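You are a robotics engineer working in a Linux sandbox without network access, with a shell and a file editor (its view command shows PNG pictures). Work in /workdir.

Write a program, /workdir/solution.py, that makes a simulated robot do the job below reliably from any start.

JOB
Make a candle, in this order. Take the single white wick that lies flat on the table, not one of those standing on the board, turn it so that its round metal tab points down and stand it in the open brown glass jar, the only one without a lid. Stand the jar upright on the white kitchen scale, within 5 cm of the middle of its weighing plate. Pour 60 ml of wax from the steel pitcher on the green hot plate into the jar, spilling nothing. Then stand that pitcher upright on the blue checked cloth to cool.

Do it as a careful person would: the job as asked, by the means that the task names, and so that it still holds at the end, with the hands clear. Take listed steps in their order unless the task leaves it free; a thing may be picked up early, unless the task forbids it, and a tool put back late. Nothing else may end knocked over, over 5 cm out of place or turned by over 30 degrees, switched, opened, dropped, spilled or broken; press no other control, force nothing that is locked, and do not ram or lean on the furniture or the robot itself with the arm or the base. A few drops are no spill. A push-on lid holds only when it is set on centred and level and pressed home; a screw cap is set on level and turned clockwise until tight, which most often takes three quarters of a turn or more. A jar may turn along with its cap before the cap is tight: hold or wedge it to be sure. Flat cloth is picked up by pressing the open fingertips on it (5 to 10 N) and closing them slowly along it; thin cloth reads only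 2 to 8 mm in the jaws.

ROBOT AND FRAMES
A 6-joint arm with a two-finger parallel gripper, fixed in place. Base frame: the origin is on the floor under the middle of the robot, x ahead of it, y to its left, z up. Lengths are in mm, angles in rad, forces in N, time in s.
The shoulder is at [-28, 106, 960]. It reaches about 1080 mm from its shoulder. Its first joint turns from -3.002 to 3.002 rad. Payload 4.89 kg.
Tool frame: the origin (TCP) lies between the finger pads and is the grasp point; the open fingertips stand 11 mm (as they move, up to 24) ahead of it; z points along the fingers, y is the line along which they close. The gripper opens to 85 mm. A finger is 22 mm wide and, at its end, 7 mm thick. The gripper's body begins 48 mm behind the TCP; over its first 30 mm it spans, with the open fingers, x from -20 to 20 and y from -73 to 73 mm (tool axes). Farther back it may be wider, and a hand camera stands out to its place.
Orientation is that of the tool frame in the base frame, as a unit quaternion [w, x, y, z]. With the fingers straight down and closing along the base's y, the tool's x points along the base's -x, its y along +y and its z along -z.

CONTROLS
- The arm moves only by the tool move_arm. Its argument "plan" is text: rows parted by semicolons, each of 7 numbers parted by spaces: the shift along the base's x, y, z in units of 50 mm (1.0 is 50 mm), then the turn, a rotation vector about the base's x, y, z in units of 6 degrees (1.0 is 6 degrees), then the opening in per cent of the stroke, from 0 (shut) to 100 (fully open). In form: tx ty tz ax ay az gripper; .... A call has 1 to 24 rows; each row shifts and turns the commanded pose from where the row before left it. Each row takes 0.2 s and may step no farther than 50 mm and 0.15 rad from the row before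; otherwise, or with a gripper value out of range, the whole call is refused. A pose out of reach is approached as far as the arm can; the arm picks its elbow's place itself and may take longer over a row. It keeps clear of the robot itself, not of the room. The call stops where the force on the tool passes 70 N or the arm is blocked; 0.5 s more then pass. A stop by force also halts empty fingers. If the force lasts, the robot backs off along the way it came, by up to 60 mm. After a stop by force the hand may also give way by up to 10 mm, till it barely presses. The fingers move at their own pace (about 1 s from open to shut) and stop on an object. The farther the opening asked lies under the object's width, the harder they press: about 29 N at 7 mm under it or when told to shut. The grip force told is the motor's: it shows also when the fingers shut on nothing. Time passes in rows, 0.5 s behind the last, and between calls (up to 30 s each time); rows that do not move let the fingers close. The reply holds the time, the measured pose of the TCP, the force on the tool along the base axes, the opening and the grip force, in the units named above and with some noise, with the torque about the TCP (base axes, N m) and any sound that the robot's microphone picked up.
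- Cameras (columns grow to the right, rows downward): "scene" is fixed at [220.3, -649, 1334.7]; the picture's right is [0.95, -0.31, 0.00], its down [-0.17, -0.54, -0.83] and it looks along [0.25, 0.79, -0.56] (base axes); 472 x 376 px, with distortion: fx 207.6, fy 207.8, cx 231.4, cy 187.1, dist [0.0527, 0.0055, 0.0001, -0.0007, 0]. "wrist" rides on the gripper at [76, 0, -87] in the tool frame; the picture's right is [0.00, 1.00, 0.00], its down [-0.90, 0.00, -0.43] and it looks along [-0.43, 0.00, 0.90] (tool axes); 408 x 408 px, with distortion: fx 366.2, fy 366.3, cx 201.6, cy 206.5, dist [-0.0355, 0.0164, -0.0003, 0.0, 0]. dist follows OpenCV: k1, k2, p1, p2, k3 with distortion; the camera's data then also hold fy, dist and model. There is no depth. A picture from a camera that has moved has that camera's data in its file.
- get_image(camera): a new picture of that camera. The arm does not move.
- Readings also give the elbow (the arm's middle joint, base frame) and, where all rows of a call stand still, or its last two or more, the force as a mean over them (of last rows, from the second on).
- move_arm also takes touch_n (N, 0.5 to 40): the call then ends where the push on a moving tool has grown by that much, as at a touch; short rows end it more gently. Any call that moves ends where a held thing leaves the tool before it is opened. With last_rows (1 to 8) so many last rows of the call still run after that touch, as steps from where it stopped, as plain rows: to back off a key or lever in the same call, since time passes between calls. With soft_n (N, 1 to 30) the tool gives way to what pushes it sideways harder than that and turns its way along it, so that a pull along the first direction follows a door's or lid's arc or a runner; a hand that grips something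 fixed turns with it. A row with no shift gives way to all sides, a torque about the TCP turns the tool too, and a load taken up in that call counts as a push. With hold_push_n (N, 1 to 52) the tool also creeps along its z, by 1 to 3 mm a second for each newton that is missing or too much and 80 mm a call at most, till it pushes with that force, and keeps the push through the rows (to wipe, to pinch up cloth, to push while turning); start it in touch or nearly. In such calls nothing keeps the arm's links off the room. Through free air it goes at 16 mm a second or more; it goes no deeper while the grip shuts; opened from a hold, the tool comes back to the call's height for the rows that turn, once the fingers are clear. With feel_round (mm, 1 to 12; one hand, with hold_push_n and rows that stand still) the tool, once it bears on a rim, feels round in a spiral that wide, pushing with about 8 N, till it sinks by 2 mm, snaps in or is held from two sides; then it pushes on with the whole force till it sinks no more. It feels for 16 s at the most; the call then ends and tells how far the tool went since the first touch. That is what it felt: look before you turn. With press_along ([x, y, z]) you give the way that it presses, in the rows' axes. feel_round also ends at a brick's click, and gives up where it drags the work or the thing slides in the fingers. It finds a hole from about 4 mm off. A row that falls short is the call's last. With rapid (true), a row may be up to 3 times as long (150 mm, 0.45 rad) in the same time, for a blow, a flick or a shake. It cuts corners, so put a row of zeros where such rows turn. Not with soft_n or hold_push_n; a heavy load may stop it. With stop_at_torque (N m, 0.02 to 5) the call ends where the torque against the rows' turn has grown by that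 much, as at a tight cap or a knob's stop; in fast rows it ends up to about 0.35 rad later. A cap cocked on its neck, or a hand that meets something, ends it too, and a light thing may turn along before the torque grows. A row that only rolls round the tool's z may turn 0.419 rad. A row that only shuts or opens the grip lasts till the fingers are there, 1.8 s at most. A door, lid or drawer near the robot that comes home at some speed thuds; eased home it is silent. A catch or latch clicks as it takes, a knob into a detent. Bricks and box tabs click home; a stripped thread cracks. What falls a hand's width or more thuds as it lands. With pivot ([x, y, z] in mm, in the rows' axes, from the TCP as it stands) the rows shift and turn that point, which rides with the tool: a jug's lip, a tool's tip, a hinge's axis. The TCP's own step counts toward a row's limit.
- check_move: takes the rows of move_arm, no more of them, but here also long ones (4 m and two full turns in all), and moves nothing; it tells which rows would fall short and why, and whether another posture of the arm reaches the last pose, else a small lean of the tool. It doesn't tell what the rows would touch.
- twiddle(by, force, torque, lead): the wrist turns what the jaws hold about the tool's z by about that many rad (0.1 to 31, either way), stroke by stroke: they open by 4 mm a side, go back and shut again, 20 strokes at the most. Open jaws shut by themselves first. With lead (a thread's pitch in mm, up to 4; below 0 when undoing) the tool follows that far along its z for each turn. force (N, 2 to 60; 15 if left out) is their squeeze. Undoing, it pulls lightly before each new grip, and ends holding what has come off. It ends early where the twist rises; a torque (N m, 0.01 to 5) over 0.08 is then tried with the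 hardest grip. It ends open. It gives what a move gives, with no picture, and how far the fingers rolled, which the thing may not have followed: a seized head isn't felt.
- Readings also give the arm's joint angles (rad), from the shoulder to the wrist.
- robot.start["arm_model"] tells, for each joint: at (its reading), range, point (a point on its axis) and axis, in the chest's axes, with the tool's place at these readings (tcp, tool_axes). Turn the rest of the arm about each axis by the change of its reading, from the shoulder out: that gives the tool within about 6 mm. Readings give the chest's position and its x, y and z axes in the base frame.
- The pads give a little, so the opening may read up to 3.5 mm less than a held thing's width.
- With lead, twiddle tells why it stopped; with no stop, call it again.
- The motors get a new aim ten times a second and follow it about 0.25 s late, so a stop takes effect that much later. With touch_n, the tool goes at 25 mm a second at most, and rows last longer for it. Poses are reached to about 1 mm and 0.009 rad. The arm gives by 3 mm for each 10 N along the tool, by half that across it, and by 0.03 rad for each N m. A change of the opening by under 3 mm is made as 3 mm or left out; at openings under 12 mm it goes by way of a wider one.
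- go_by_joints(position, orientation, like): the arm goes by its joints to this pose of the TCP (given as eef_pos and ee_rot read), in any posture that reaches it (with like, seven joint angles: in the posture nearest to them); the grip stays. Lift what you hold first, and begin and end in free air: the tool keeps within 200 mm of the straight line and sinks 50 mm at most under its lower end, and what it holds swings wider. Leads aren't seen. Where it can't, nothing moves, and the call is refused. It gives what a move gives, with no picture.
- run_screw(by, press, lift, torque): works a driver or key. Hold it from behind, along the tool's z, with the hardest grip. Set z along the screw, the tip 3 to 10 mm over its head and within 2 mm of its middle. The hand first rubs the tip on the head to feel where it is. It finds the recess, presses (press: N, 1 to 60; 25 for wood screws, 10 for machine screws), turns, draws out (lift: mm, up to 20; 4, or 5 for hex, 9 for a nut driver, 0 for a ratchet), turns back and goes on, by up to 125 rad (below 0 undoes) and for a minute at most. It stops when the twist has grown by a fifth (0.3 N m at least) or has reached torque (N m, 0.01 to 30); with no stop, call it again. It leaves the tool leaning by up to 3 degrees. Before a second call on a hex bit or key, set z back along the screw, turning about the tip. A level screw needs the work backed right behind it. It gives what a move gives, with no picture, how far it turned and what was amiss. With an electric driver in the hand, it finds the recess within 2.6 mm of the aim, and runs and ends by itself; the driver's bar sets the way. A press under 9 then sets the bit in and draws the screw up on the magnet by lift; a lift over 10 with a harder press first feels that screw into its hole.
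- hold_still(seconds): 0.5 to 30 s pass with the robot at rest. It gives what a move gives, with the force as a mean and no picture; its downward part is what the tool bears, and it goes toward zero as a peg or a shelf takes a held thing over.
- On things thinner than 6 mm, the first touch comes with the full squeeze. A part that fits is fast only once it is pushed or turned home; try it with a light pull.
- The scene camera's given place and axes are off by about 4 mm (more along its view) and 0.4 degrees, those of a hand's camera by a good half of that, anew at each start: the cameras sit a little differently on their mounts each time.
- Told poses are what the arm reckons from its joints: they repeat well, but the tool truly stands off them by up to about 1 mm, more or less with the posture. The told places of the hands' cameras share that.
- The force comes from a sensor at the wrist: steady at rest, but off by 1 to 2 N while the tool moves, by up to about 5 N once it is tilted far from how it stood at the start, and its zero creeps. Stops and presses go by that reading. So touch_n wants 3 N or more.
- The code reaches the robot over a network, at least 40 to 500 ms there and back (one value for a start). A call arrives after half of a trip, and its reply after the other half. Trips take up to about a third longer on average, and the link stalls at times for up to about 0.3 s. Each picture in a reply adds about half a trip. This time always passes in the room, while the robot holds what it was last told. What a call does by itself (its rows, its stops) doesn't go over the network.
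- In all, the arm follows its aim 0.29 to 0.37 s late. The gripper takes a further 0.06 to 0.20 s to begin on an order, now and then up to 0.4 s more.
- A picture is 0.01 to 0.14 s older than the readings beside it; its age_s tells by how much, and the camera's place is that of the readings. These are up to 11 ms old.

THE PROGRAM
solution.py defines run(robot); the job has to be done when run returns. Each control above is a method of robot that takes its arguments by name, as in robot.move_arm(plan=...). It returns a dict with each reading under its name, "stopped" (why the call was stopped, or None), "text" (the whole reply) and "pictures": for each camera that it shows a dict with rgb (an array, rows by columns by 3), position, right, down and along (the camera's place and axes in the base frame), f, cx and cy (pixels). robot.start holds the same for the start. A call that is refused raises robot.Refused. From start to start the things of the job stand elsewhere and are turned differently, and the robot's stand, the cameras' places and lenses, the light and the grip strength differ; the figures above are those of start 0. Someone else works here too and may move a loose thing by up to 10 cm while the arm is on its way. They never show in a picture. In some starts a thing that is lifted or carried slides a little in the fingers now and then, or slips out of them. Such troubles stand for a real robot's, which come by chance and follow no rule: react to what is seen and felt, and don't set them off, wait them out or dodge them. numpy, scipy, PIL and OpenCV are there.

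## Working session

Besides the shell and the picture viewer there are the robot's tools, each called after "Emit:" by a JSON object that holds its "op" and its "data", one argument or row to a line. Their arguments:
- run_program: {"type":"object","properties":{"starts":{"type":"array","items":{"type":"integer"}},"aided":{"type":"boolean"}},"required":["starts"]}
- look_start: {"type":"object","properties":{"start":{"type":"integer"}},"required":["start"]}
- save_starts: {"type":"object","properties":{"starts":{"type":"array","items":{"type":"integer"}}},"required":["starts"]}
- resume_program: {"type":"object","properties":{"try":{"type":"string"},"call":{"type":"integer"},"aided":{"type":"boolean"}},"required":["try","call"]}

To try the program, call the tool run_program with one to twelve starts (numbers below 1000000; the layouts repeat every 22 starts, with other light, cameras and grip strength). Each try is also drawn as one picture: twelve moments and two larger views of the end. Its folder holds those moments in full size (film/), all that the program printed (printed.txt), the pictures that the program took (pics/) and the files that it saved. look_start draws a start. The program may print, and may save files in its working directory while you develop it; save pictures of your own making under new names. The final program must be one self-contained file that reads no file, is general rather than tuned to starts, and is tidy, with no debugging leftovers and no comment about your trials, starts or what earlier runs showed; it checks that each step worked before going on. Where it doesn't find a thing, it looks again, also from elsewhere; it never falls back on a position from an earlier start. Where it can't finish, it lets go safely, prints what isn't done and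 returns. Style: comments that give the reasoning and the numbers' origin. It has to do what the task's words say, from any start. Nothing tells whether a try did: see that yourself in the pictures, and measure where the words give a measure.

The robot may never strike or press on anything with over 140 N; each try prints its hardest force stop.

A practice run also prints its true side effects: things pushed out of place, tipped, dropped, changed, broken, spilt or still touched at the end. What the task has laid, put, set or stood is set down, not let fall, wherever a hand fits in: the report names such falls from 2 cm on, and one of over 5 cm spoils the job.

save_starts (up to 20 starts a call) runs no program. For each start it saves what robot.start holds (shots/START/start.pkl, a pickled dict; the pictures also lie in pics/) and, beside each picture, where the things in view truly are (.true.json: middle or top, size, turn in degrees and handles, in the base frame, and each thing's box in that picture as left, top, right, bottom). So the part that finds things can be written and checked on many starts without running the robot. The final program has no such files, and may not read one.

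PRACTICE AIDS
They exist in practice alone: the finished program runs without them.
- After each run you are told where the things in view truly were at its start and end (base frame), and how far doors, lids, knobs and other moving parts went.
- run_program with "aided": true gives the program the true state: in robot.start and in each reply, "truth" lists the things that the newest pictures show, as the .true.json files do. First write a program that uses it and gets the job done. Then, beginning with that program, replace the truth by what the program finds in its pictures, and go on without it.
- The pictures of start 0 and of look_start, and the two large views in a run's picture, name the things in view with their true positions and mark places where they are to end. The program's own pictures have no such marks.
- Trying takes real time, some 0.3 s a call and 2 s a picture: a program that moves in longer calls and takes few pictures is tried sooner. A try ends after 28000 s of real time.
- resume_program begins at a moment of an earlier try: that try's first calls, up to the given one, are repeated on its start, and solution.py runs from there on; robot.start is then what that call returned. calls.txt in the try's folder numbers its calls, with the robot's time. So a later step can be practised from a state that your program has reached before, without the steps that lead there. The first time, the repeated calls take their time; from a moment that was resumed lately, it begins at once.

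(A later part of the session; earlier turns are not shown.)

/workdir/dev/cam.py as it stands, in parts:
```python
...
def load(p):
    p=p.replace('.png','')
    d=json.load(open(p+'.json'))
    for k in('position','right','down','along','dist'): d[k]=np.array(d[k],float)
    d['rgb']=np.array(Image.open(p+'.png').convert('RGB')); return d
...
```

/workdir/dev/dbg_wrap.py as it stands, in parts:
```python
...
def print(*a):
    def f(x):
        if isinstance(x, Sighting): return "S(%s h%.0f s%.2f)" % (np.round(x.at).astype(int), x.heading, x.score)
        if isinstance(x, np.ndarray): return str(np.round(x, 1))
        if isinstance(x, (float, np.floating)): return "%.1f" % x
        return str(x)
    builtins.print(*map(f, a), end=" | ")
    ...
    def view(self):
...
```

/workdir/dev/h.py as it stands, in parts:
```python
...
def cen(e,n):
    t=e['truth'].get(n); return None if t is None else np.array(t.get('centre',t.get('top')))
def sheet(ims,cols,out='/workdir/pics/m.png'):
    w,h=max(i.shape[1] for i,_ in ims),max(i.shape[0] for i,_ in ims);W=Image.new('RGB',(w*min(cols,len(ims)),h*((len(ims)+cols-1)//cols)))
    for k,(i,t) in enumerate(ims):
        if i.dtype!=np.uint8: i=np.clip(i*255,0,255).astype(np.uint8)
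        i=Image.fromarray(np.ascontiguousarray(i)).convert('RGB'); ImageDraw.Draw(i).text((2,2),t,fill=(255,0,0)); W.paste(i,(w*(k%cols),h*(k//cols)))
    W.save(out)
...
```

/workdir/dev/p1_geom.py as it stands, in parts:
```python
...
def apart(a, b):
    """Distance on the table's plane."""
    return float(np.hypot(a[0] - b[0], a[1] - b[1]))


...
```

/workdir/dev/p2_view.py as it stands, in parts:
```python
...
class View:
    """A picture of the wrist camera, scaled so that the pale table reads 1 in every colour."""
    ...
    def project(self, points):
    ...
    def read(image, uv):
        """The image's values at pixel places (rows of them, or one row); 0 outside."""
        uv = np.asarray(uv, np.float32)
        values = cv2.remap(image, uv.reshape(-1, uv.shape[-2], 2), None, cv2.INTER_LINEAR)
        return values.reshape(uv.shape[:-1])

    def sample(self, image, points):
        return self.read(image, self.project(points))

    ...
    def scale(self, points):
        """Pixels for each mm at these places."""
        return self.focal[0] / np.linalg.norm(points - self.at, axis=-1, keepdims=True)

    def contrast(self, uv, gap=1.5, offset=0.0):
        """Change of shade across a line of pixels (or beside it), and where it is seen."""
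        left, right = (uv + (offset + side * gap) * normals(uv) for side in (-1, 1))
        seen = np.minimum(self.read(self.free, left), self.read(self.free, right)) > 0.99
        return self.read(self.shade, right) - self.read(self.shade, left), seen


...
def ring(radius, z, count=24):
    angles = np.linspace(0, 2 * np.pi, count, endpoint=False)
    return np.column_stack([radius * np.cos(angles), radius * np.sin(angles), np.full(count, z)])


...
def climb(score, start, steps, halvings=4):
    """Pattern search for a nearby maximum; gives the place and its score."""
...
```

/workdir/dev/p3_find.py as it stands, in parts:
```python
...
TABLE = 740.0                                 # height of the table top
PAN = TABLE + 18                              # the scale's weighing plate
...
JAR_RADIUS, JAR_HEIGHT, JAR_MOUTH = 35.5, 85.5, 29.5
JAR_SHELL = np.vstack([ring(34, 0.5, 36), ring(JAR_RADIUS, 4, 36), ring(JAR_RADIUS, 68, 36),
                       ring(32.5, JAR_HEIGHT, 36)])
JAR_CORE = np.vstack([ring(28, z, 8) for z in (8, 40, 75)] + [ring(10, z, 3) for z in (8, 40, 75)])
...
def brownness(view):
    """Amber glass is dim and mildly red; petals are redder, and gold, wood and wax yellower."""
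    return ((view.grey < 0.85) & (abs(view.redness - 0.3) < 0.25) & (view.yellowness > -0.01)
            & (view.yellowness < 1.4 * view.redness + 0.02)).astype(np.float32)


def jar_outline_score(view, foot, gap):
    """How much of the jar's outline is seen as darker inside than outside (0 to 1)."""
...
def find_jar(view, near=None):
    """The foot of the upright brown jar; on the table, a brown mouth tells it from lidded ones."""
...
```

```bash
cd /workdir; cat dev/p8_hold.py dev/p4_pitcher.py dev/p5_scale.py dev/p6_misc.py
```

```text
# ---------------------------------------------------------------------------------------------
# The pitcher in the hand
# ---------------------------------------------------------------------------------------------

# The jaws take the handle's top bar from behind, with the camera on top so that it looks over
# the rim.  Friction alone hardly bears the pitcher's moment, so the fingertips rest on its wall.
HANDLE_LEAN, HANDLE_GRIP_HEIGHT, HANDLE_OPENING = 70.0, 91.5, 40.0
CARRY_TILT = 25.0         # tipped so, it hangs nearer under the grip, and is far from running over
PITCHER_BODY = np.vstack([ring(46, 0), ring(46, PITCHER_HEIGHT + 1), LIP + [3, 0, 1]])


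def handle_grip(base, heading, overshoot=0.0):
    rot = attitude(heading, HANDLE_LEAN, True)
    behind = PITCHER_RADIUS + (rot @ [PAD, 0, TIP]) @ way(heading) - overshoot
    return base - behind * way(heading) + HANDLE_GRIP_HEIGHT * UP, rot


class HeldPitcher:
    """Moves the pitcher by points of its own, and watches how it sits in the jaws."""

    def __init__(self, hand):
        self.hand = hand
        # Plate, jaws and wall fix the grip better than the camera can tell it.  The camera is
        # therefore only asked for changes since this moment.
        p, tool = handle_grip(np.zeros(3), 0.0)
        self.offset, self.twist = -tool.T @ p, tool.T
        self.seen = self._sight(hand.view(), self.offset, self.twist)
        if self.seen is None or np.linalg.norm(self.seen[0] - self.offset) > 15:
            raise Trouble("the pitcher does not sit right in the jaws")

    @staticmethod
    def _sight(view, offset, twist):
        p, tool = view.tool
        base, rot, score = find_held_pitcher(view, p + tool @ offset, tool @ twist)
        return (tool.T @ (base - p), tool.T @ rot) if score > 0.5 else None

    def watch(self):
        """Take a picture, follow any slip, and give the picture with the pitcher left out."""
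        if self.hand.width < 8:
            raise Trouble("the pitcher has left the jaws")
        view = self.hand.view()
        seen = self._sight(view, *self.seen)
        if seen is not None:
            turn = seen[1] @ self.seen[1].T
            lip_before, lip = (offset + twist @ LIP for offset, twist in (self.seen, seen))
            # Less than this is within the scatter of the fit.
            if np.linalg.norm(lip - lip_before) > 6 and self._sure(view, seen):
                self.offset = seen[0] + turn @ (self.offset - self.seen[0])
                self.twist, self.seen = turn @ self.twist, seen
        p, tool = view.tool
        view.hide(p + (self.seen[0] + PITCHER_BODY @ self.seen[1].T) @ tool.T)
        return view

    def _sure(self, view, seen):
        return True

    def state(self, point):
        """Where a point of the pitcher is now, then the spout's heading and the tilt."""
        rot = self.hand.rot @ self.twist
        heading = heading_of(np.cross(rot[:, 1], UP))
        return (self.hand.p + self.hand.rot @ self.offset + rot @ point, heading,
                np.degrees(np.arctan2(rot[:, 2] @ way(heading), rot[2, 2])))

    def tool_pose(self, point, at, heading, tilt):
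        rot = tipped(heading, tilt)
        tool = rot @ self.twist.T
        return at - rot @ point - tool @ self.offset, tool

    def glide(self, point, at, heading, tilt):
        """Bring a point to a place, starting and ending softly so that the wax doesn't slosh."""
        start, old_heading, old_tilt = self.state(point)
        turn, tip = wrap(heading - old_heading), tilt - old_tilt
        rows = int(np.clip(max(np.linalg.norm(at - start) / 12, abs(turn) / 2, abs(tip) / 1.5),
                           4, MAX_ROWS))
        path = [self.tool_pose(point, start + t * (at - start), old_heading + t * turn,
                               old_tilt + t * tip)
                for t in (1 - np.cos(np.linspace(0, np.pi, rows + 1)[1:])) / 2]
        if self.hand.model.slack(path) < 0:
            raise Trouble("the pitcher's way lies out of reach")
        self.hand.follow(path, speed=240)

    def lift(self):
        """Tip it on its toe while the plate still bears it, then lift it clear."""
        toe, heading, _ = self.state(TOE)
        self.glide(TOE, toe + 3 * UP, heading, CARRY_TILT)
        self.glide(TOE, toe + 30 * UP, heading, CARRY_TILT)
        self.watch()

    def carry(self, toe, heading):
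        """Carry it with its toe above the other things (the spare pitcher is 115 mm tall)."""
        start, old_heading, _ = self.state(TOE)
        height = TABLE + PITCHER_HEIGHT + 25
        self.glide(TOE, level(start, height), old_heading, CARRY_TILT)
        self.glide(TOE, level((start + toe) / 2, height),
                   old_heading + wrap(heading - old_heading) / 2, CARRY_TILT)
        self.watch()
        self.glide(TOE, level(toe, height), heading, CARRY_TILT)
        return self.watch()

    def best_heading(self, base):
        """The heading in which the arm most easily stands the pitcher on a place."""
        def ease(heading):
            toe = base + TOE[0] * way(heading)
            return min(0.4, self.hand.model.slack(
                [self.tool_pose(TOE, toe + z * UP, heading, tilt)
                 for z, tilt in ((0, 0), (0, CARRY_TILT), (140, CARRY_TILT), (120, 0))]))

        bearing = heading_of(base - self.hand.model.base)
        return max(bearing + np.arange(0, 70, 5), key=ease)

    def set_down(self, base, heading):
        """Feel for the surface with the toe, roll the pitcher upright, and let go."""
        toe = base + TOE[0] * way(heading)
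        self.glide(TOE, toe + 30 * UP, heading, 18)
        self.watch()
        self.glide(TOE, toe + 10 * UP, heading, 18)
        if not self.hand.lower(22, touch=3):
            raise Trouble("the pitcher met nothing to stand on")
        self.watch()
        toe, heading, tilt = self.state(TOE)
        path = []
        for a in np.linspace(tilt, 0, 12)[1:]:
            p, tool = self.tool_pose(TOE, toe, heading, a)
            # After a sag the hand would have to lean till the forearm met the table; instead
            # it keeps its lean, and the surface turns the pitcher back in the jaws.
            lean = min(np.degrees(np.arccos(-tool[2, 2])), HANDLE_LEAN + 3)
            path.append((p, attitude(heading, lean, True)))
        self.hand.follow(path)
        self.hand.set_opening(HANDLE_OPENING)


def rim_line(radius):
    """The pitcher's rim, drawn out by 12 mm at the spout; it runs clockwise seen from above."""
    angles = np.r_[180:45:-7.5, 45:-45:-4.5, -45:-180:-7.5]
    radii = radius + 12.0 * np.exp(-(angles / 16.5) ** 2)
    return np.array([r * way(a) + UP * PITCHER_HEIGHT for r, a in zip(radii, angles)])


RIM_INSIDE, RIM_OUTSIDE = rim_line(PITCHER_RADIUS - 1.2), rim_line(PITCHER_RADIUS + 1.0)
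NEAR_RIM = np.array([45.0 * way(a) + UP * PITCHER_HEIGHT for a in range(295, 64, -5)])
RIM_ROLL, HANDLE_RADIUS = 1.2, 5.7
HANDLE = np.array([(x, 0, 101) for x in range(-52, -73, -4)] + [(-77, 0, 100), (-82, 0, 97)]
                  + [(-86, 0, 91)] + [(-87, 0, z) for z in range(80, 30, -12)], float)


def rim_score(view, base, rot, gap):
    """The rolled rim gleams: it is paler than the inside, and differs from what lies behind."""
    inner, seen = view.contrast(view.project(base + RIM_INSIDE @ rot.T), gap)
    outer, _ = view.contrast(view.project(base + RIM_OUTSIDE @ rot.T), gap)
    edges = 0.7 * np.tanh(inner / 0.3) + 0.3 * np.tanh(np.abs(outer) / 0.3)
    return edges[seen].sum() / max(seen.sum(), 0.8 * len(seen))


def handle_score(view, base, rot, gap):
    """The handle is a black rod, with an edge on either side."""
    line = base + HANDLE @ rot.T
    uv, radius = view.project(line), HANDLE_RADIUS * view.scale(line)
    (left, seen), (right, _) = (view.contrast(uv, gap, side * radius) for side in (-1, 1))
    black = np.clip((0.65 - view.read(view.grey, uv)) / 0.2, 0, 1)
    edges = np.tanh(np.abs(left) / 0.3) + np.tanh(np.abs(right) / 0.3)
    return (black * (1 + edges) / 3)[seen].sum() / max(seen.sum(), 0.6 * len(seen))


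def find_pitcher(view, near=None, reach=110, least=0.52):
    """The middle of the upright pitcher's base, and the heading of its spout.

    There is a second, empty pitcher; the right one is first sought on the hot plate.
    """
    if near is None:
        plate = find_hot_plate(view)
        return plate and find_pitcher(view, plate.at)
    floor = near[2]

    def score(x, gap):
        base, rot = level(x, floor), spin([0, 0, x[2]])
        return 0.7 * rim_score(view, base, rot, gap) + 0.3 * handle_score(view, base, rot, gap)

    bases = grid(near, 0, reach, reach, 2.0)
    circle = ring(PITCHER_RADIUS - 1.2, PITCHER_HEIGHT, 36)[::-1]
    change, seen = view.contrast(view.project(bases.reshape(-1, 1, 3) + circle), 2.0)
    round_edges = (np.tanh(change / 0.3) * seen).mean(1).reshape(bases.shape[:2])
    found = []
    for index in peaks(round_edges, 5, 3):
        x = max(([*bases[index][:2], heading] for heading in range(-180, 180, 4)),
                key=lambda x: score(x, 2.0))
        x, value = climb(lambda x: score(x, 1.5), x, [1, 1, 2], 3)
        found.append(Sighting(level(x, floor), wrap(x[2]), value))
    return best_of(found, least)


def tipped(heading, tilt):
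    """Orientation of the pitcher with its spout to a heading, tipped towards the spout."""
    return spin([0, 0, heading]) @ spin([0, tilt, 0])


def find_held_pitcher(view, base, rot):
    """The held pitcher's pose and the fit's score, given the pose that it had before.

    Flat jaws on the handle leave it free to sag about their closing line and to slide.  Only
    the near part of the rim is used: around the spout, reflections look like edges.
    """
    p, tool = view.tool

    def pose(x):
        turn = spin(tool[:, 1] * x[0])
        return p + turn @ (base - p) + rot @ x[1:], turn @ rot

    def outline(x):
        at, turned = pose(np.array(x, float))
        rim = at + NEAR_RIM @ turned.T
        uv = view.project(rim)
        return uv - normals(uv) * RIM_ROLL * view.scale(rim)

    def score(x):
        change, seen = view.contrast(outline(x))
        return (np.tanh(change / 0.3) * seen).mean()

    def settle(x):
        for reach in (26, 10, 5, 3):
            uv, offsets = outline(x), np.arange(-reach, reach + 0.1, 0.5)
            change = np.multiply(*view.contrast(uv, 1.5, offsets[:, None, None]))
            across, weight = normals(uv), np.clip(change.max(0) / 0.4, 0, 1)
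            edge = uv + offsets[change.argmax(0), None] * across
            # A weak pull to the old pose keeps the fit from wandering where edges are faint.
            x = least_squares(lambda x: np.r_[weight * ((outline(x) - edge) * across).sum(1),
                                              x / [10, 4, 4, 4]], x, loss="soft_l1").x
        return x

    x = settle(np.zeros(4))
    if score(x) < 0.75:
        x = max([x] + [settle(np.array([sag, 0, 0, 0.0])) for sag in range(-36, 37, 6)], key=score)
    return (*pose(x), score(x))


def scale_face():
    """Points on the front of the scale, in its own frame, and how pale each of them is."""
    points = grid(np.array([-DISPLAY_TO_PAN, -15.0, 0.0]), 0, 17, 54, 1.0)
    x, y = points[..., 0] + DISPLAY_TO_PAN, points[..., 1]
    to_button = np.hypot(x, y + BUTTON_TO_DISPLAY)
    pale = np.select([to_button < 3, to_button < 9, (abs(x) < 7) & (abs(y) < 14),
                      (abs(x) < 12) & (abs(y) < 30)], [0.7, 0.3, 0.6, 0.8], 1.0)
    return points.reshape(-1, 3), blur(pale, 1.0).ravel()


SCALE_FACE, SCALE_FACE_PALE = scale_face()


# The display's characters, in cells of 1.375 mm; a digit takes 11 mm.
FONT = """\
   ...  |   ..   |  ....  |  ...   |     .  | ...... |   ...  |....... |  ..... |   ...  | .::..:.|
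 .+##+. | .:++.  | :+#++: | .++#+: |   .+#: |.+####+ | .:###+.|:+#####:| :++++: | .++#+: |.+#+++#:|
.+#::++.|.:+++:  |.++::++.|.++::++.|   :##+ |.#+.... | :#+:++.|..:.:++.|.##..+#.|.++::++.|:#:..+#:|
.++  :#.|...++.  |.:. .++.|.:.  :+:|  .++#: |.#:     |.++.  . |    .+: |.#+  :#.|.++. :#:|+#.  :#:|
.#:  :#:|  .:+.  |    .++.|    .++.| .++:#+ |.#+:::  |.++:::. |   .++. |.++..++.|.++  :#+|+#.  :#:|
:#:  :#:|  .:+.  |   .++: |  .:++: | :+..#: |:##++#+ |.+#++#+.|   :#:  | :#++#: |.++:.+#+|+#.  +#:|
:#:  :#:|  .:+.  |  .++:  |   :+++.|.+: .#: |.:. .+#.|.++. :#:|  .++.  | ++::++.| :+#++#+|:#+..+#:|
:#:  :#:|   :+.  | .++:   |     :#:|+#::+#+:|     :#:|.++. .++|  :#:   |:#:  :#:|  ...:+:|.+#+++#:|
.++..++.|  .:+:  |.++:    |.::  :#:|:++++##+|.:.  :#:|.:+. :#:|  :#:   |:#:  :#:| ..  :+:| ....:#:|
 :#++#+ |.::+#+:.|:##+:::.|.+++:++.|    .#+ |:#+::#+.| .++++#.|  +#.   |.++::+#.|.:+++++.|.+: .+#.|
 .:++:. |.:+++++.|:++++++.| .++++: |    .+: | :+##+. |  .:++. |  :+.   | .++++. | .:++:. |.+++++: |
        |        |        |        |        |        |        |        |   .    |   .    |  ....  |"""
FONT_STEP = 1.375 / 2
GLYPHS = [cv2.resize(np.float32([[-" .:+#".index(c) for c in row.split("|")[k]]
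                                 for row in FONT.splitlines()]),
                     None, fx=2, fy=2, interpolation=cv2.INTER_CUBIC) for k in range(11)]


def read_scale(view, scale):
    """The grams on the display, or None if they can't be made out."""
    points = grid(scale.at - DISPLAY_TO_PAN * way(scale.heading), scale.heading + 180, 24, 42, FONT_STEP)
    flat, _ = view.plan(view.grey, points, FONT_STEP, 1.0)
    maps = np.array([cv2.matchTemplate(flat, glyph, cv2.TM_CCOEFF_NORMED) for glyph in GLYPHS])
    digits = np.array([cv2.dilate(m, np.ones((3, 3))) for m in maps[:10]])
    # The unit "g" is the anchor: the last digit stands 17.5 mm left of it and 3.5 mm higher.
    rise, space, pitch = 5, 26, 16
    pairs = maps[10, rise:, space:] + digits[:, :-rise, :-space].max(0)
    row, column = np.unravel_index(pairs.argmax(), pairs.shape)
    if pairs.max() < 1.5:
        return None
    ink = flat[row:row + 24, column:column + 16].std()
    text = ""
    while column >= 0 and flat[row + 2:row + 22, column + 8:column + 15].std() > 0.45 * ink:
        second, best = np.sort(digits[:, row, column])[-2:]
        if best < 0.7 or best - second < 0.02:
            return None
        text = str(digits[:, row, column].argmax()) + text
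        column -= pitch
        if len(text) == 3:
            break
    return int(text) if text else None


def find_scale(view, near=None):
    """The middle of the weighing plate, and the heading to it from the display.

    White on white has no clear outline, so the scale is told by its display and black button.
    """
    button = np.array([-DISPLAY_TO_PAN, -BUTTON_TO_DISPLAY, 0.0])

    def score(x):
        points = level(x, PAN) + (SCALE_FACE - button) @ spin([0, 0, x[2]]).T
        seen = view.sees(points)
        if seen.mean() < 0.9:
            return 0.0
        return np.corrcoef(view.sample(view.grey, points[seen]) + 1e-6 * SCALE_FACE_PALE[seen],
                           SCALE_FACE_PALE[seen])[0, 1]

    middle, reach = search_area(view, PAN, near, 240)
    places = grid(middle, 0, reach, reach, 2.0)
    flat, _ = view.plan(view.grey, places, 2.0, 0.0)
    offsets = ring(6.5, 0, 12)[:, :2].round().astype(int)                 # 13 mm, in cells
    spots = np.min([np.roll(flat, o, (0, 1)) for o in offsets], axis=0) - cv2.blur(flat, (7, 7))
    found = []
    for index in peaks(spots, 4, 5):
        x = max(([*places[index][:2], heading] for heading in range(-180, 180, 5)), key=score)
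        x, value = climb(score, x, [1, 1, 2], 3)
        found.append(Sighting(level(x, PAN) - spin([0, 0, x[2]]) @ button, wrap(x[2]), value))
    return best_of([s for s in found if read_scale(view, s) is not None], 0.5)


def find_hot_plate(view, near=None):
    """The middle of the hot plate: a black disc of 76 mm radius in a green top."""
    green = (view.redness < -0.06) & (view.yellowness > -0.15 * view.redness) & (view.grey > 0.3)
    green = blur(green.astype(np.float32), 1.0)
    middle, reach = search_area(view, PLATE, near, 150)
    places = grid(middle, 0, reach, reach, 5.0)
    top = places.reshape(-1, 1, 3) + np.vstack([ring(r, -12) for r in (84, 92)])
    disc = places.reshape(-1, 1, 3) + ring(70, 0)
    seen = view.sees(top)
    scores = ((view.sample(green, top) * seen).sum(1) / np.maximum(seen.sum(1), 36)
              - view.sample(green, disc).mean(1))
    return best_of([Sighting(places.reshape(-1, 3)[scores.argmax()], 0.0, scores.max())], 0.45)


def find_cloth(view, near=None):
    """The middle of the blue checked cloth, also when part of it is hidden."""
    blue = (view.redness < -0.05) & (view.yellowness < -0.12 * view.redness) & (view.grey > 0.45)
    middle, reach = search_area(view, TABLE, near, 150)
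    step, found = 5.0, []
    side = round(CLOTH_SIDE / step)
    for heading in range(0, 90, 10):
        places = grid(middle, heading, reach + CLOTH_SIDE / 2, reach + CLOTH_SIDE / 2, step)
        flat, seen = view.plan(blue.astype(np.float32), places, step, 0.0)
        flat = cv2.morphologyEx(flat, cv2.MORPH_CLOSE, np.ones((3, 3)))    # over the pale stripes
        # Blue counts for a place, bare table against it, and what is hidden not at all.
        scores = cv2.blur(np.where(seen, 2 * flat - 1, 0), (side, side), borderType=0)
        index, = peaks(blur(scores, 1.5), 1, 0)
        found.append(Sighting(places[index], heading, scores[index]))
    return best_of(found, 0.45 if near is None else 0.07)
```

```bash
cd /workdir; cat dev/dbg_wrap.py dev/idx.py dev/ls.py dev/h.py dev/moves.py dev/build.sh; python3 dev/ls.py 026_start4 026_start8 026_start11 | cut -c1-1500
```

```text
import pickle, traceback
_run = run
import builtins
def print(*a):
    def f(x):
        if isinstance(x, Sighting): return "S(%s h%.0f s%.2f)" % (np.round(x.at).astype(int), x.heading, x.score)
        if isinstance(x, np.ndarray): return str(np.round(x, 1))
        if isinstance(x, (float, np.floating)): return "%.1f" % x
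        return str(x)
    builtins.print(*map(f, a), end=" | ")
def run(robot):
    log = []
    old = Hand.view
    def view(self):
        r = self.robot.get_image(camera="wrist"); pic = r["pictures"]["wrist"]
        names = [f.name for f in traceback.extract_stack()[:-1] if f.name not in ("run", "<module>", "view")]
        T = dict(log[-1]["truth"]) if log else {}
        for t in r.get("truth") or []:
            if t['name']=='pouring pitcher' and t['centre'][1]>200 and t['centre'][0]>950 and t['centre'][2]<800: continue
            T[t['name']] = t
        log.append(dict(tag=".".join(names[-3:]), pic=pic, truth=T, width=self.width, pose=self.measured(), time=self.reading["time"], force=self.reading["force"]))
        return View(pic, self.measured(), self.width)
    Hand.view = view
    try: _run(robot)
    finally: pickle.dump(log, open("data.pkl", "wb"))
import pickle,sys,numpy as np
from PIL import Image,ImageDraw
# idx.py cols scale run:i,j,k ...
cols,sc=int(sys.argv[1]),float(sys.argv[2]);ims=[]
for a in sys.argv[3:]:
    d,ii=a.split(':'); L=pickle.load(open('/workdir/runs/'+d+'/data.pkl','rb'))
    for k in (eval('['+ii+']')):
        e=L[k]; i=Image.fromarray(e['pic']['rgb']);i=i.resize((int(i.width*sc),int(i.height*sc)),Image.LANCZOS)
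        ImageDraw.Draw(i).text((2,2),'%s %d %s'%(d,k,e['tag'][-24:]),fill=(255,0,0));ims.append(i)
w,h=ims[0].size;W=Image.new('RGB',(w*min(cols,len(ims)),h*((len(ims)+cols-1)//cols)))
for k,i in enumerate(ims):W.paste(i,(w*(k%cols),h*(k//cols)))
W.save('/workdir/pics/m.png')
import pickle,sys
for d in sys.argv[1:]:
    print(d,' '.join('%d:%s'%(i,'.'.join(x for x in e['tag'].split('.') if x not in('_run_code','look','watch'))) for i,e in enumerate(pickle.load(open('/workdir/runs/'+d+'/data.pkl','rb'))) if 'weigh' not in e['tag']))
import pickle,glob,sys,re,time,numpy as np,cv2
from PIL import Image,ImageDraw
for f in ('p1_geom','p2_view','p3_find','p4_pitcher','p5_scale','p6_misc'):
    try: exec(compile(open('/workdir/dev/%s.py'%f).read(),f,'exec'))
    except FileNotFoundError: pass
RUNS=sorted(glob.glob('/workdir/runs/01[89]_*'))+['/workdir/runs/013_start5','/workdir/runs/013_start1']
def entries(rx,runs=None):
    for d in runs or RUNS:
        for e in pickle.load(open(d+'/data.pkl','rb')):
            if re.fullmatch(rx,e['tag']):
                e['name']=d.split('/')[-1].replace('start','')+' '+e['tag']; e['v']=View(e['pic'],e['pose'],e['width']); yield e
def cen(e,n):
    t=e['truth'].get(n); return None if t is None else np.array(t.get('centre',t.get('top')))
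def sheet(ims,cols,out='/workdir/pics/m.png'):
    w,h=max(i.shape[1] for i,_ in ims),max(i.shape[0] for i,_ in ims);W=Image.new('RGB',(w*min(cols,len(ims)),h*((len(ims)+cols-1)//cols)))
    for k,(i,t) in enumerate(ims):
        if i.dtype!=np.uint8: i=np.clip(i*255,0,255).astype(np.uint8)
        i=Image.fromarray(np.ascontiguousarray(i)).convert('RGB'); ImageDraw.Draw(i).text((2,2),t,fill=(255,0,0)); W.paste(i,(w*(k%cols),h*(k//cols)))
    W.save(out)
def draw(im,uv,c=(0,255,0)):
    for u,v in np.reshape(uv,(-1,2)):
        if 0<=u<407 and 0<=v<407: im[int(round(v)),int(round(u))]=c
    return im
def ppose(e):
    t=e['truth']['pouring pitcher']; r=spin([0,0,t['yaw']])@spin([0,t.get('tilt',0),0]); return np.array(t['centre'])-r@[-23.5,0,57.5],r
import pickle,sys,numpy as np
for d in sys.argv[1:]:
    last={}; print(d)
    for i,e in enumerate(pickle.load(open(d+'/data.pkl','rb'))):
        for n in ('waxed wick','candle jar','kitchen scale pan','cleaning cloth'):
            t=e['truth'].get(n)
            if t:
                c=np.array(t.get('centre',t.get('top')))
                if n in last and np.abs(c-last[n]).max()>3: print('  ',i,e['tag'][-25:],round(e['time']),n,last[n],c,'tcp',e['pose'][0].round())
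                last[n]=c
cd /workdir/dev; cat p1_geom.py p2_view.py p3_find.py p5_scale.py p6_misc.py p4_pitcher.py p7_look.py p8_hold.py p9_job.py "$@" > ../solution.py; python -m py_compile ../solution.py && wc -l ../solution.py
026_start4 0:stand_wick.survey 1:stand_wick.survey 2:stand_wick.survey 3:stand_wick.survey 4:stand_wick.survey 5:locate.locate 6:locate.locate 7:stand_wick.take_wick 8:stand_wick.take_wick 9:stand_wick.place_wick 10:place_wick.locate 11:stand_wick.place_wick 12:place_wick.locate 13:stand_wick.place_wick 14:place_wick.locate 15:locate.locate 16:locate.locate 17:stand_wick.take_wick 18:stand_wick.take_wick 19:stand_wick.place_wick 20:stand_wick.place_wick 21:locate.locate 22:locate.locate 23:locate.locate 24:jar_to_scale.move_jar 25:locate.locate 26:locate.locate 27:locate.locate 28:locate.locate 29:pour.take_pitcher 30:pour.take_pitcher.__init__ 31:take_pitcher.lift 32:pour 33:pour.carry 34:pour.carry 52:pitcher_to_cloth.carry 53:pitcher_to_cloth.carry 54:pitcher_to_cloth.set_down 55:pitcher_to_cloth.set_down 56:locate.locate
026_start8 0:stand_wick.survey 1:stand_wick.survey 2:stand_wick.survey 3:stand_wick.survey 4:stand_wick.survey 5:locate.locate 6:locate.locate 7:stand_wick.take_wick 8:stand_wick.take_wick 9:stand_wick.place_wick 10:stand_wick.place_wick 11:locate.locate 12:locate.locate 13:locate.locate 14:locate.locate 15:locate.locate 16:locate.locate 17:locate.locate 18:jar_to_scale.move_jar 19:locate.locate 20:locate.locate 21:locate.locate 22:locate.locate 23:locate.locate 24:locate.locate 25:locate.locate 26:locate.locate 27:locate.locate 28:locate.locate 29:locate.locate 30:locate.locate 31:locate.locate 32:locate.locate 33:locate.locate 34:locate.locate 35:locate.locate 36:locate.locate 37:locate.locate 38:locate.locate 39:locate.locate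 40:locate.locate 41:locate.locate 42:locate.locate
026_start11 0:stand_wick.survey 1:stand_wick.survey 2:stand_wick.survey 3:stand_wick.survey 4:stand_wick.survey 5:locate.locate 6:locate.locate 7:stand_wick.take_wick.turn_wick 8:locate.locate 9:stand_wick.take_wick 10:stand_wick.take_wick 11:stand_wick.place_wick 12:stand_wick.place_wick 13:locate.locate 14:locate.locate 15:locate.locate 16:locate.locate 17:locate.locate 18:jar_to_scale.move_jar 19:locate.locate 20:locate.locate 21:locate.locate 22:locate.locate 23:locate.locate 24:locate.locate 25:pour.take_pitcher 26:pour.take_pitcher.__init__ 27:take_pitcher.lift 28:pour 29:pour.carry 30:pour.carry 53:pitcher_to_cloth.carry 54:pitcher_to_cloth.carry 55:pitcher_to_cloth.set_down 56:pitcher_to_cloth.set_down 57:locate.locate
```

```bash
cd /workdir; python3 dev/idx.py 4 0.9 026_start4:9,10,11,19 026_start8:12,13,14,15,19,20,21,22
```

```text
(no output)
```

View /workdir/pics/m.png

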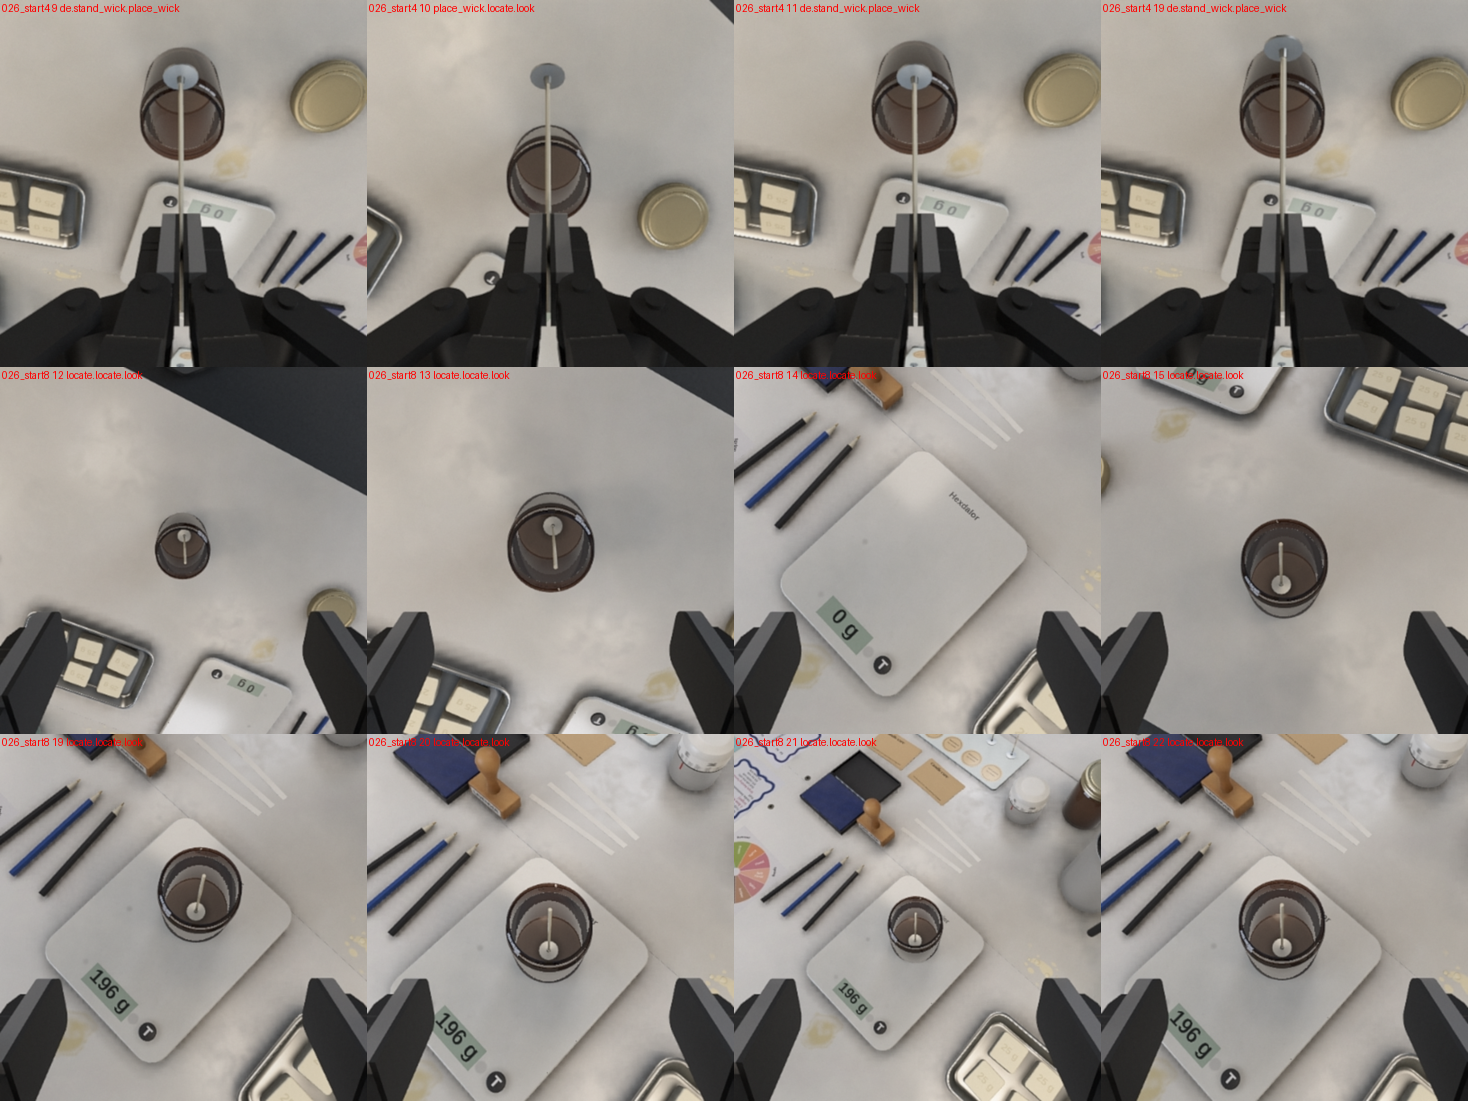

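```bash
cd /workdir; cat dev/t1.py; cat > dev/t20.py <<'E'
exec(open('/workdir/dev/h.py').read())
for d,ii in (('026_start4',[5,9,10,11,19,21,23,24,26]),('026_start8',[5,11,12,13,15,16,17,18,20,21,22]),('026_start11',[5,13,15,16,17,18,20,21,22,23,24]),('026_start0',[5,9,11,13,14,16])):
    L=pickle.load(open('/workdir/runs/'+d+'/data.pkl','rb'))
    for i in ii:
        e=L[i]; v=View(e['pic'],e['pose'],e['width']); c=cen(e,'candle jar'); foot=c-[0,0,JAR_HEIGHT/2]
        foot[2]=TABLE if foot[2]<750 else PAN
        br=brownness(v)*v.free
        mouth = foot + np.vstack([ring(r, JAR_HEIGHT, 12) for r in (8, 16, 24)])
        core=foot+JAR_CORE
        f=find_jar(v,foot)
        print(d,i,'fill %.2f mouth %.2f outl %.2f'%(v.sample(br,core).mean(),v.sample(br,mouth).mean(),jar_outline_score(v,foot,1.5)),'red',np.percentile(v.sample(v.redness,core),[25,50,75]).round(2),'yel',np.percentile(v.sample(v.yellowness,core),[25,50,75]).round(2),'grey',np.percentile(v.sample(v.grey,core),[25,50,75]).round(2), None if f is None else (round(apart(f.at,foot),1),round(float(f.score),2)))
E
python3 dev/t20.py
```

```text
exec(open('/workdir/dev/h.py').read())
import collections
R=collections.defaultdict(list); t0=time.time();n=0
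for e in entries('survey.|jar_top|jar_wick_far|wick_stood|jar_wick_top|jar_pre|jar_left|scale_jar|pitcher_top|cloth_top|scale_top'):
    v=e['v']; c=cen(e,'candle jar'); fl=TABLE if c is None or c[2]<790 else PAN
    near=None if e['tag'].startswith(('survey','pitcher','cloth')) else c+[25,-20,0]
    s=find_jar(v,near,fl); n+=1
    vis=0 if c is None else v.sees(level(c,fl)+JAR_SHELL).mean()
    if s is None:
        if vis>0.7: print('MISS',e['name'],round(vis,2))
    elif c is None or apart(s.at,c)>6: print('OFF',e['name'],np.round(s.at),c,round(s.score,2),round(vis,2))
    else: R[e['tag']].append((apart(s.at,c),s.score))
for k,a in R.items(): a=np.array(a); print(k,len(a),'err mean %.1f max %.1f'%(a[:,0].mean(),a[:,0].max()),'score min %.2f'%a[:,1].min())
print((time.time()-t0)/n)
026_start4 5 fill 0.75 mouth 0.90 outl 0.47 red [0.05 0.1  0.13] yel [0.02 0.04 0.08] grey [0.33 0.38 0.44] (1.5, 0.92)
026_start4 9 fill 0.55 mouth 0.91 outl 0.46 red [0.01 0.06 0.15] yel [0.01 0.04 0.08] grey [0.38 0.42 0.52] None
026_start4 10 fill 0.54 mouth 0.60 outl 0.44 red [0.03 0.06 0.11] yel [0.01 0.07 0.08] grey [0.38 0.4  0.55] (2.0, 0.92)
026_start4 11 fill 0.43 mouth 0.93 outl 0.55 red [0.01 0.04 0.12] yel [-0.    0.03  0.07] grey [0.39 0.45 0.58] None
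026_start4 19 fill 0.62 mouth 0.94 outl 0.42 red [0.04 0.09 0.14] yel [0.02 0.05 0.08] grey [0.33 0.4  0.5 ] None
026_start4 21 fill 0.62 mouth 0.61 outl 0.55 red [0.03 0.07 0.11] yel [0.02 0.04 0.07] grey [0.34 0.37 0.49] (2.0, 0.94)
026_start4 23 fill 0.61 mouth 0.76 outl 0.39 red [0.03 0.06 0.12] yel [0.01 0.03 0.07] grey [0.33 0.37 0.53] (2.0, 0.91)
026_start4 24 fill 1.00 mouth 0.95 outl 0.46 red [0.16 0.21 0.24] yel [0.06 0.09 0.12] grey [0.23 0.25 0.28] (2.5, 0.82)
026_start4 26 fill 0.65 mouth 0.75 outl 0.43 red [0.03 0.08 0.1 ] yel [0.02 0.05 0.08] grey [0.34 0.39 0.58] (2.0, 0.89)
026_start8 5 fill 0.78 mouth 0.86 outl 0.36 red [0.06 0.12 0.13] yel [0.01 0.05 0.08] grey [0.34 0.38 0.39] (2.2, 0.75)
026_start8 11 fill 0.62 mouth 0.69 outl 0.25 red [0.03 0.08 0.11] yel [-0.01  0.02  0.05] grey [0.26 0.34 0.37] (2.7, 0.67)
026_start8 12 fill 0.51 mouth 0.72 outl 0.39 red [0.02 0.06 0.11] yel [-0.    0.02  0.05] grey [0.33 0.35 0.47] (3.0, 0.83)
026_start8 13 fill 0.62 mouth 0.77 outl 0.25 red [0.03 0.08 0.11] yel [-0.    0.02  0.06] grey [0.27 0.34 0.37] (2.7, 0.63)
026_start8 15 fill 0.74 mouth 0.78 outl 0.34 red [0.05 0.08 0.13] yel [0.01 0.03 0.07] grey [0.33 0.36 0.4 ] (2.7, 0.73)
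026_start8 16 fill 0.65 mouth 0.80 outl 0.69 red [0.04 0.07 0.13] yel [0.   0.03 0.06] grey [0.32 0.36 0.41] (2.8, 0.84)
026_start8 17 fill 0.67 mouth 0.78 outl 0.35 red [0.04 0.09 0.13] yel [0.   0.02 0.07] grey [0.33 0.36 0.42] (2.7, 0.71)
026_start8 18 fill 0.97 mouth 0.92 outl 0.54 red [0.12 0.17 0.22] yel [0.04 0.05 0.09] grey [0.22 0.24 0.24] (7.6, 0.56)
026_start8 20 fill 0.61 mouth 0.62 outl 0.21 red [0.03 0.08 0.11] yel [0.02 0.05 0.07] grey [0.36 0.41 0.59] None
026_start8 21 fill 0.60 mouth 0.73 outl 0.55 red [0.03 0.08 0.11] yel [0.03 0.05 0.08] grey [0.36 0.43 0.56] (3.0, 0.7)
026_start8 22 fill 0.60 mouth 0.73 outl 0.22 red [0.04 0.07 0.11] yel [0.03 0.05 0.07] grey [0.37 0.41 0.58] None
026_start11 5 fill 0.76 mouth 0.78 outl 0.31 red [0.06 0.11 0.13] yel [0.02 0.05 0.08] grey [0.33 0.39 0.44] (2.2, 0.9)
026_start11 13 fill 0.60 mouth 0.61 outl 0.14 red [0.03 0.07 0.12] yel [-0.    0.04  0.07] grey [0.32 0.37 0.51] (4.0, 0.96)
026_start11 15 fill 0.63 mouth 0.64 outl 0.22 red [0.03 0.07 0.12] yel [0.   0.04 0.08] grey [0.35 0.39 0.49] (4.0, 0.96)
026_start11 16 fill 0.00 mouth 0.00 outl 0.00 red [0. 0. 0.] yel [0. 0. 0.] grey [0. 0. 0.] None
026_start11 17 fill 0.61 mouth 0.64 outl 0.22 red [0.04 0.07 0.12] yel [0.   0.03 0.08] grey [0.35 0.4  0.47] (4.0, 0.96)
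026_start11 18 fill 0.92 mouth 0.94 outl 0.51 red [0.13 0.18 0.28] yel [0.05 0.08 0.15] grey [0.18 0.24 0.28] (2.1, 0.82)
026_start11 20 fill 0.66 mouth 0.77 outl 0.13 red [0.02 0.07 0.11] yel [0.02 0.04 0.08] grey [0.37 0.44 0.63] (3.5, 0.92)
026_start11 21 fill 0.00 mouth 0.00 outl 0.00 red [0. 0. 0.] yel [0. 0. 0.] grey [0. 0. 0.] None
026_start11 22 fill 0.00 mouth 0.00 outl 0.00 red [0. 0. 0.] yel [0. 0. 0.] grey [0. 0. 0.] None
026_start11 23 fill 0.00 mouth 0.00 outl 0.00 red [0. 0. 0.] yel [0. 0. 0.] grey [0. 0. 0.] None
026_start11 24 fill 0.00 mouth 0.00 outl 0.00 red [0. 0. 0.] yel [0. 0. 0.] grey [0. 0. 0.] None
026_start0 5 fill 0.72 mouth 0.79 outl 0.62 red [0.04 0.1  0.14] yel [0.01 0.04 0.07] grey [0.34 0.37 0.39] (1.8, 0.96)
026_start0 9 fill 0.46 mouth 0.83 outl 0.45 red [0.02 0.04 0.11] yel [0.01 0.03 0.05] grey [0.34 0.4  0.55] (3.5, 0.8)
026_start0 11 fill 0.60 mouth 0.69 outl 0.44 red [0.03 0.06 0.11] yel [0.   0.02 0.06] grey [0.32 0.35 0.4 ] (2.7, 0.95)
026_start0 13 fill 0.62 mouth 0.71 outl 0.48 red [0.04 0.06 0.13] yel [0.   0.02 0.07] grey [0.3  0.34 0.4 ] (2.7, 0.95)
026_start0 14 fill 0.97 mouth 0.97 outl 0.32 red [0.13 0.18 0.24] yel [0.05 0.08 0.12] grey [0.2  0.22 0.24] (12.0, 0.71)
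026_start0 16 fill 0.59 mouth 0.64 outl 0.77 red [0.03 0.07 0.12] yel [0.02 0.05 0.08] grey [0.35 0.39 0.57] (1.4, 0.96)
```

```bash
cd /workdir; cat > dev/t21.py <<'E'
exec(open('/workdir/dev/h.py').read())
ims=[]
for d,ii in (('026_start4',[5,9]),('026_start8',[5,13,18,20]),('026_start0',[14,16])):
    L=pickle.load(open('/workdir/runs/'+d+'/data.pkl','rb'))
    for i in ii:
        e=L[i]; v=View(e['pic'],e['pose'],e['width']); c=cen(e,'candle jar'); foot=c-[0,0,JAR_HEIGHT/2]
        foot[2]=TABLE if foot[2]<750 else PAN
        u=v.project(c); s=float(v.scale(c)[0]); r=int(62*s)
        im=cv2.getRectSubPix(np.ascontiguousarray(e['pic']['rgb']),(2*r,2*r),(float(u[0]),float(u[1])))
        k=380/(2*r); im=cv2.resize(im,(380,380),interpolation=cv2.INTER_CUBIC)
        f=find_jar(v,foot)
        if f is not None:
            hull=cv2.convexHull(v.project(f.at+JAR_SHELL).astype(np.float32))[:,0]
            for p in (hull-u+r)*k: cv2.circle(im,(int(p[0]),int(p[1])),1,(0,255,0),-1)
        ims.append((im,'%s %d'%(d,i)))
sheet(ims,4)
E
python3 dev/t21.py
```

```text
(no output)
```

View /workdir/pics/m.png

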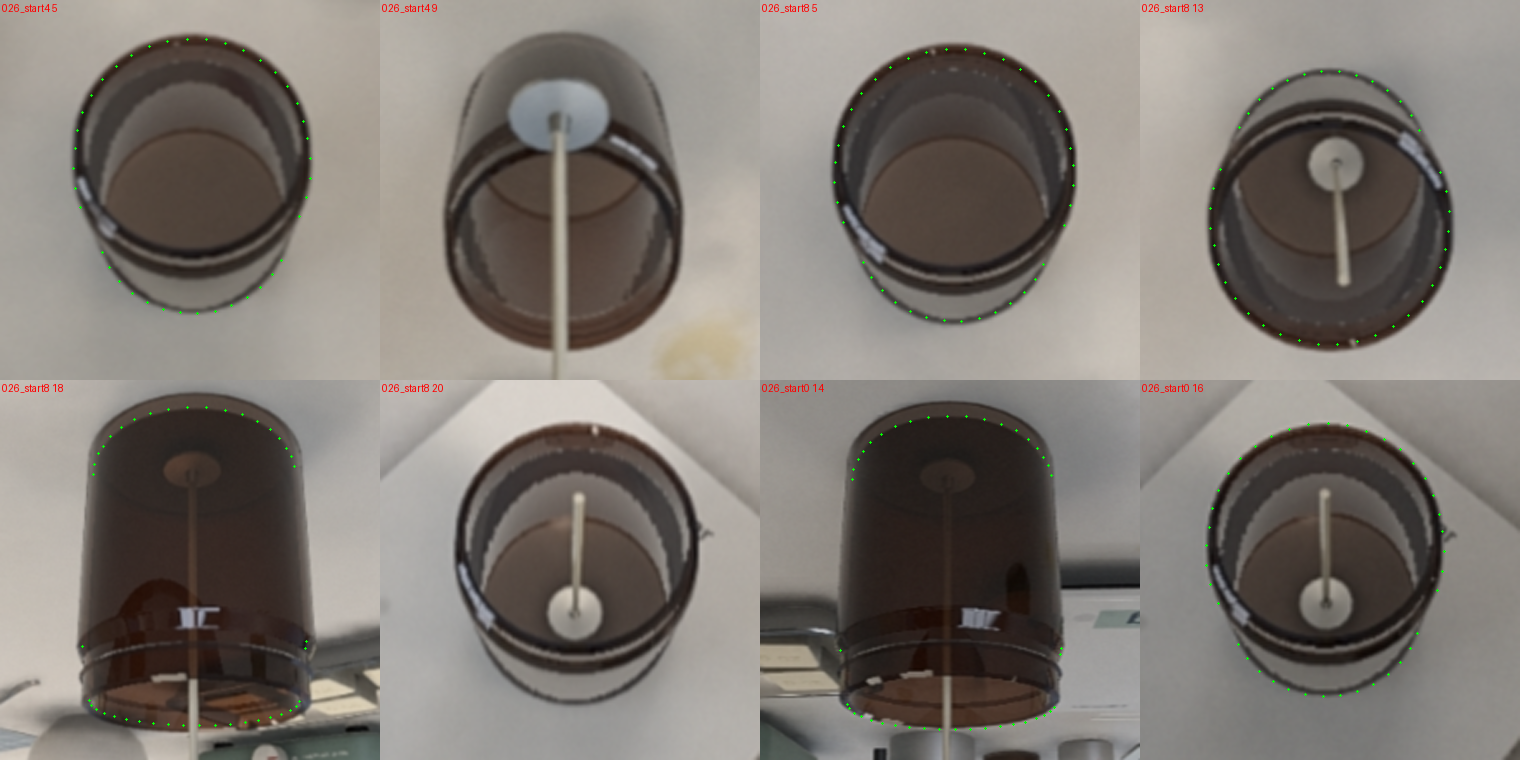

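```bash
cd /workdir; python3 - <<'E'
import json,glob,collections
S=collections.defaultdict(set)
for f in glob.glob('shots/*/pics/*.true.json'):
    d=json.load(open(f))
    L=d if isinstance(d,list) else d.get('things',d)
    for t in L:
        if 'size' in t: S[t['name']].add(tuple(t['size']))
for k in ('candle jar','waxed wick','pouring pitcher','kitchen scale pan','cleaning cloth'): print(k,sorted(S[k])[:8],len(S[k]))
E
cat > dev/t22.py <<'E'
exec(open('/workdir/dev/h.py').read())
def osc(view,foot,gap,grow,dz):
    sh=JAR_SHELL*[1+grow/35,1+grow/35,1]+[0,0,dz]
    hull = cv2.convexHull(view.project(foot + sh).astype(np.float32))[:, 0]
    hull = np.vstack([hull, hull[:1]])
    run = np.r_[0, np.cumsum(np.linalg.norm(np.diff(hull, axis=0), axis=1))]
    even = np.linspace(0, run[-1], 72)
    change, seen = view.contrast(np.column_stack([np.interp(even, run, c) for c in hull.T]), gap)
    return np.tanh(change[seen] / 0.6).sum() / max(seen.sum(), 45)
for d,ii in (('026_start4',[5,9,21,24,26]),('026_start8',[5,13,15,18,20,21]),('026_start11',[5,13,18,20]),('026_start0',[5,9,11,14,16])):
    L=pickle.load(open('/workdir/runs/'+d+'/data.pkl','rb'))
    for i in ii:
        e=L[i]; v=View(e['pic'],e['pose'],e['width']); c=cen(e,'candle jar'); foot=c-[0,0,JAR_HEIGHT/2]
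        foot[2]=TABLE if foot[2]<750 else PAN
        x,s=max((climb(lambda x: osc(v,foot+[x[0],x[1],0],1.5,0,x[2]),[a,b,z],[1,1,1],3) for a in(-3,0,3) for b in (-3,0,3) for z in (0,4)),key=lambda c:c[1])
        x2,s2=max((climb(lambda x: osc(v,foot+[x[0],x[1],0],1.5,x[2],0),[a,b,z],[1,1,.3],3) for a in(-3,0,3) for b in (-3,0,3) for z in (0,1)),key=lambda c:c[1])
        print(d,i,'dz',x.round(1),round(s,2),'grow',x2.round(1),round(s2,2),'f',round(e['pic']['f'],1),'dist',round(float(np.linalg.norm(v.at-c))))
E
python3 dev/t22.py
```

```text
candle jar [(72.0, 72.0, 86.0)] 1
waxed wick [(19.0, 19.0, 120.0)] 1
pouring pitcher [(140.0, 92.0, 115.0)] 1
kitchen scale pan [(146.0, 140.0)] 1
cleaning cloth [] 0
026_start4 5 dz [ 1.  -0.2  3.5] 0.78 grow [2.  0.5 0.5] 0.78 f 366.2 dist 301
026_start4 9 dz [-0.8 -2.5  1.2] 0.66 grow [-0.2 -2.2  0.2] 0.66 f 366.2 dist 303
026_start4 21 dz [-0.2 -2.2  2.5] 0.78 grow [ 0.5 -1.8  0.4] 0.78 f 366.2 dist 301
026_start4 24 dz [-0.5 -2.2 -0.5] 0.6 grow [-1.8 -2.8 -0.6] 0.61 f 366.2 dist 205
026_start4 26 dz [ 1.2 -0.5  4.5] 0.75 grow [2.2 0.5 0.6] 0.74 f 366.2 dist 300
026_start8 5 dz [-2.8 -2.8  7.5] 0.82 grow [-0.8 -1.8  1.2] 0.81 f 366.2 dist 300
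026_start8 13 dz [0.5 0.  8.8] 0.81 grow [2.8 1.2 1.3] 0.81 f 366.2 dist 299
026_start8 15 dz [-2.8 -3.2  8.5] 0.82 grow [-0.8 -2.2  1.2] 0.81 f 366.2 dist 299
026_start8 18 dz [-2.5  3.8  4.5] 0.57 grow [2.2 0.5 0.9] 0.44 f 366.2 dist 206
026_start8 20 dz [-1.8 -4.2  8.5] 0.79 grow [ 0.2 -2.5  1.3] 0.78 f 366.2 dist 300
026_start8 21 dz [-3.5 -5.8 13.2] 0.66 grow [-0.5 -2.8  1.4] 0.66 f 366.2 dist 451
026_start11 5 dz [-1.2  1.8  2.8] 0.75 grow [-1.   2.5  0.4] 0.75 f 366.2 dist 300
026_start11 13 dz [ 1.8 -3.5  1.5] 0.81 grow [ 2.2 -3.2  0.2] 0.81 f 366.2 dist 301
026_start11 18 dz [ 0.  -2.2 -0.5] 0.59 grow [-1.2 -1.5 -0.5] 0.59 f 366.2 dist 206
026_start11 20 dz [-0.8  3.   3. ] 0.76 grow [-0.2  3.8  0.4] 0.76 f 366.2 dist 301
026_start0 5 dz [-1.   1.5 -1.5] 0.83 grow [-1.5  1.2 -0.3] 0.83 f 366.2 dist 300
026_start0 9 dz [ 3.  -0.2  0.8] 0.63 grow [ 3.5 -0.5  0.2] 0.63 f 366.2 dist 304
026_start0 11 dz [ 2.5  1.  -0.2] 0.81 grow [2.5 1.  0. ] 0.81 f 366.2 dist 300
026_start0 14 dz [ 4.  -0.5  0.8] 0.56 grow [ 5.5 -0.5  0.4] 0.55 f 366.2 dist 205
026_start0 16 dz [-1.   1.  -0.8] 0.82 grow [-1.2  0.8 -0.2] 0.82 f 366.2 dist 300
```

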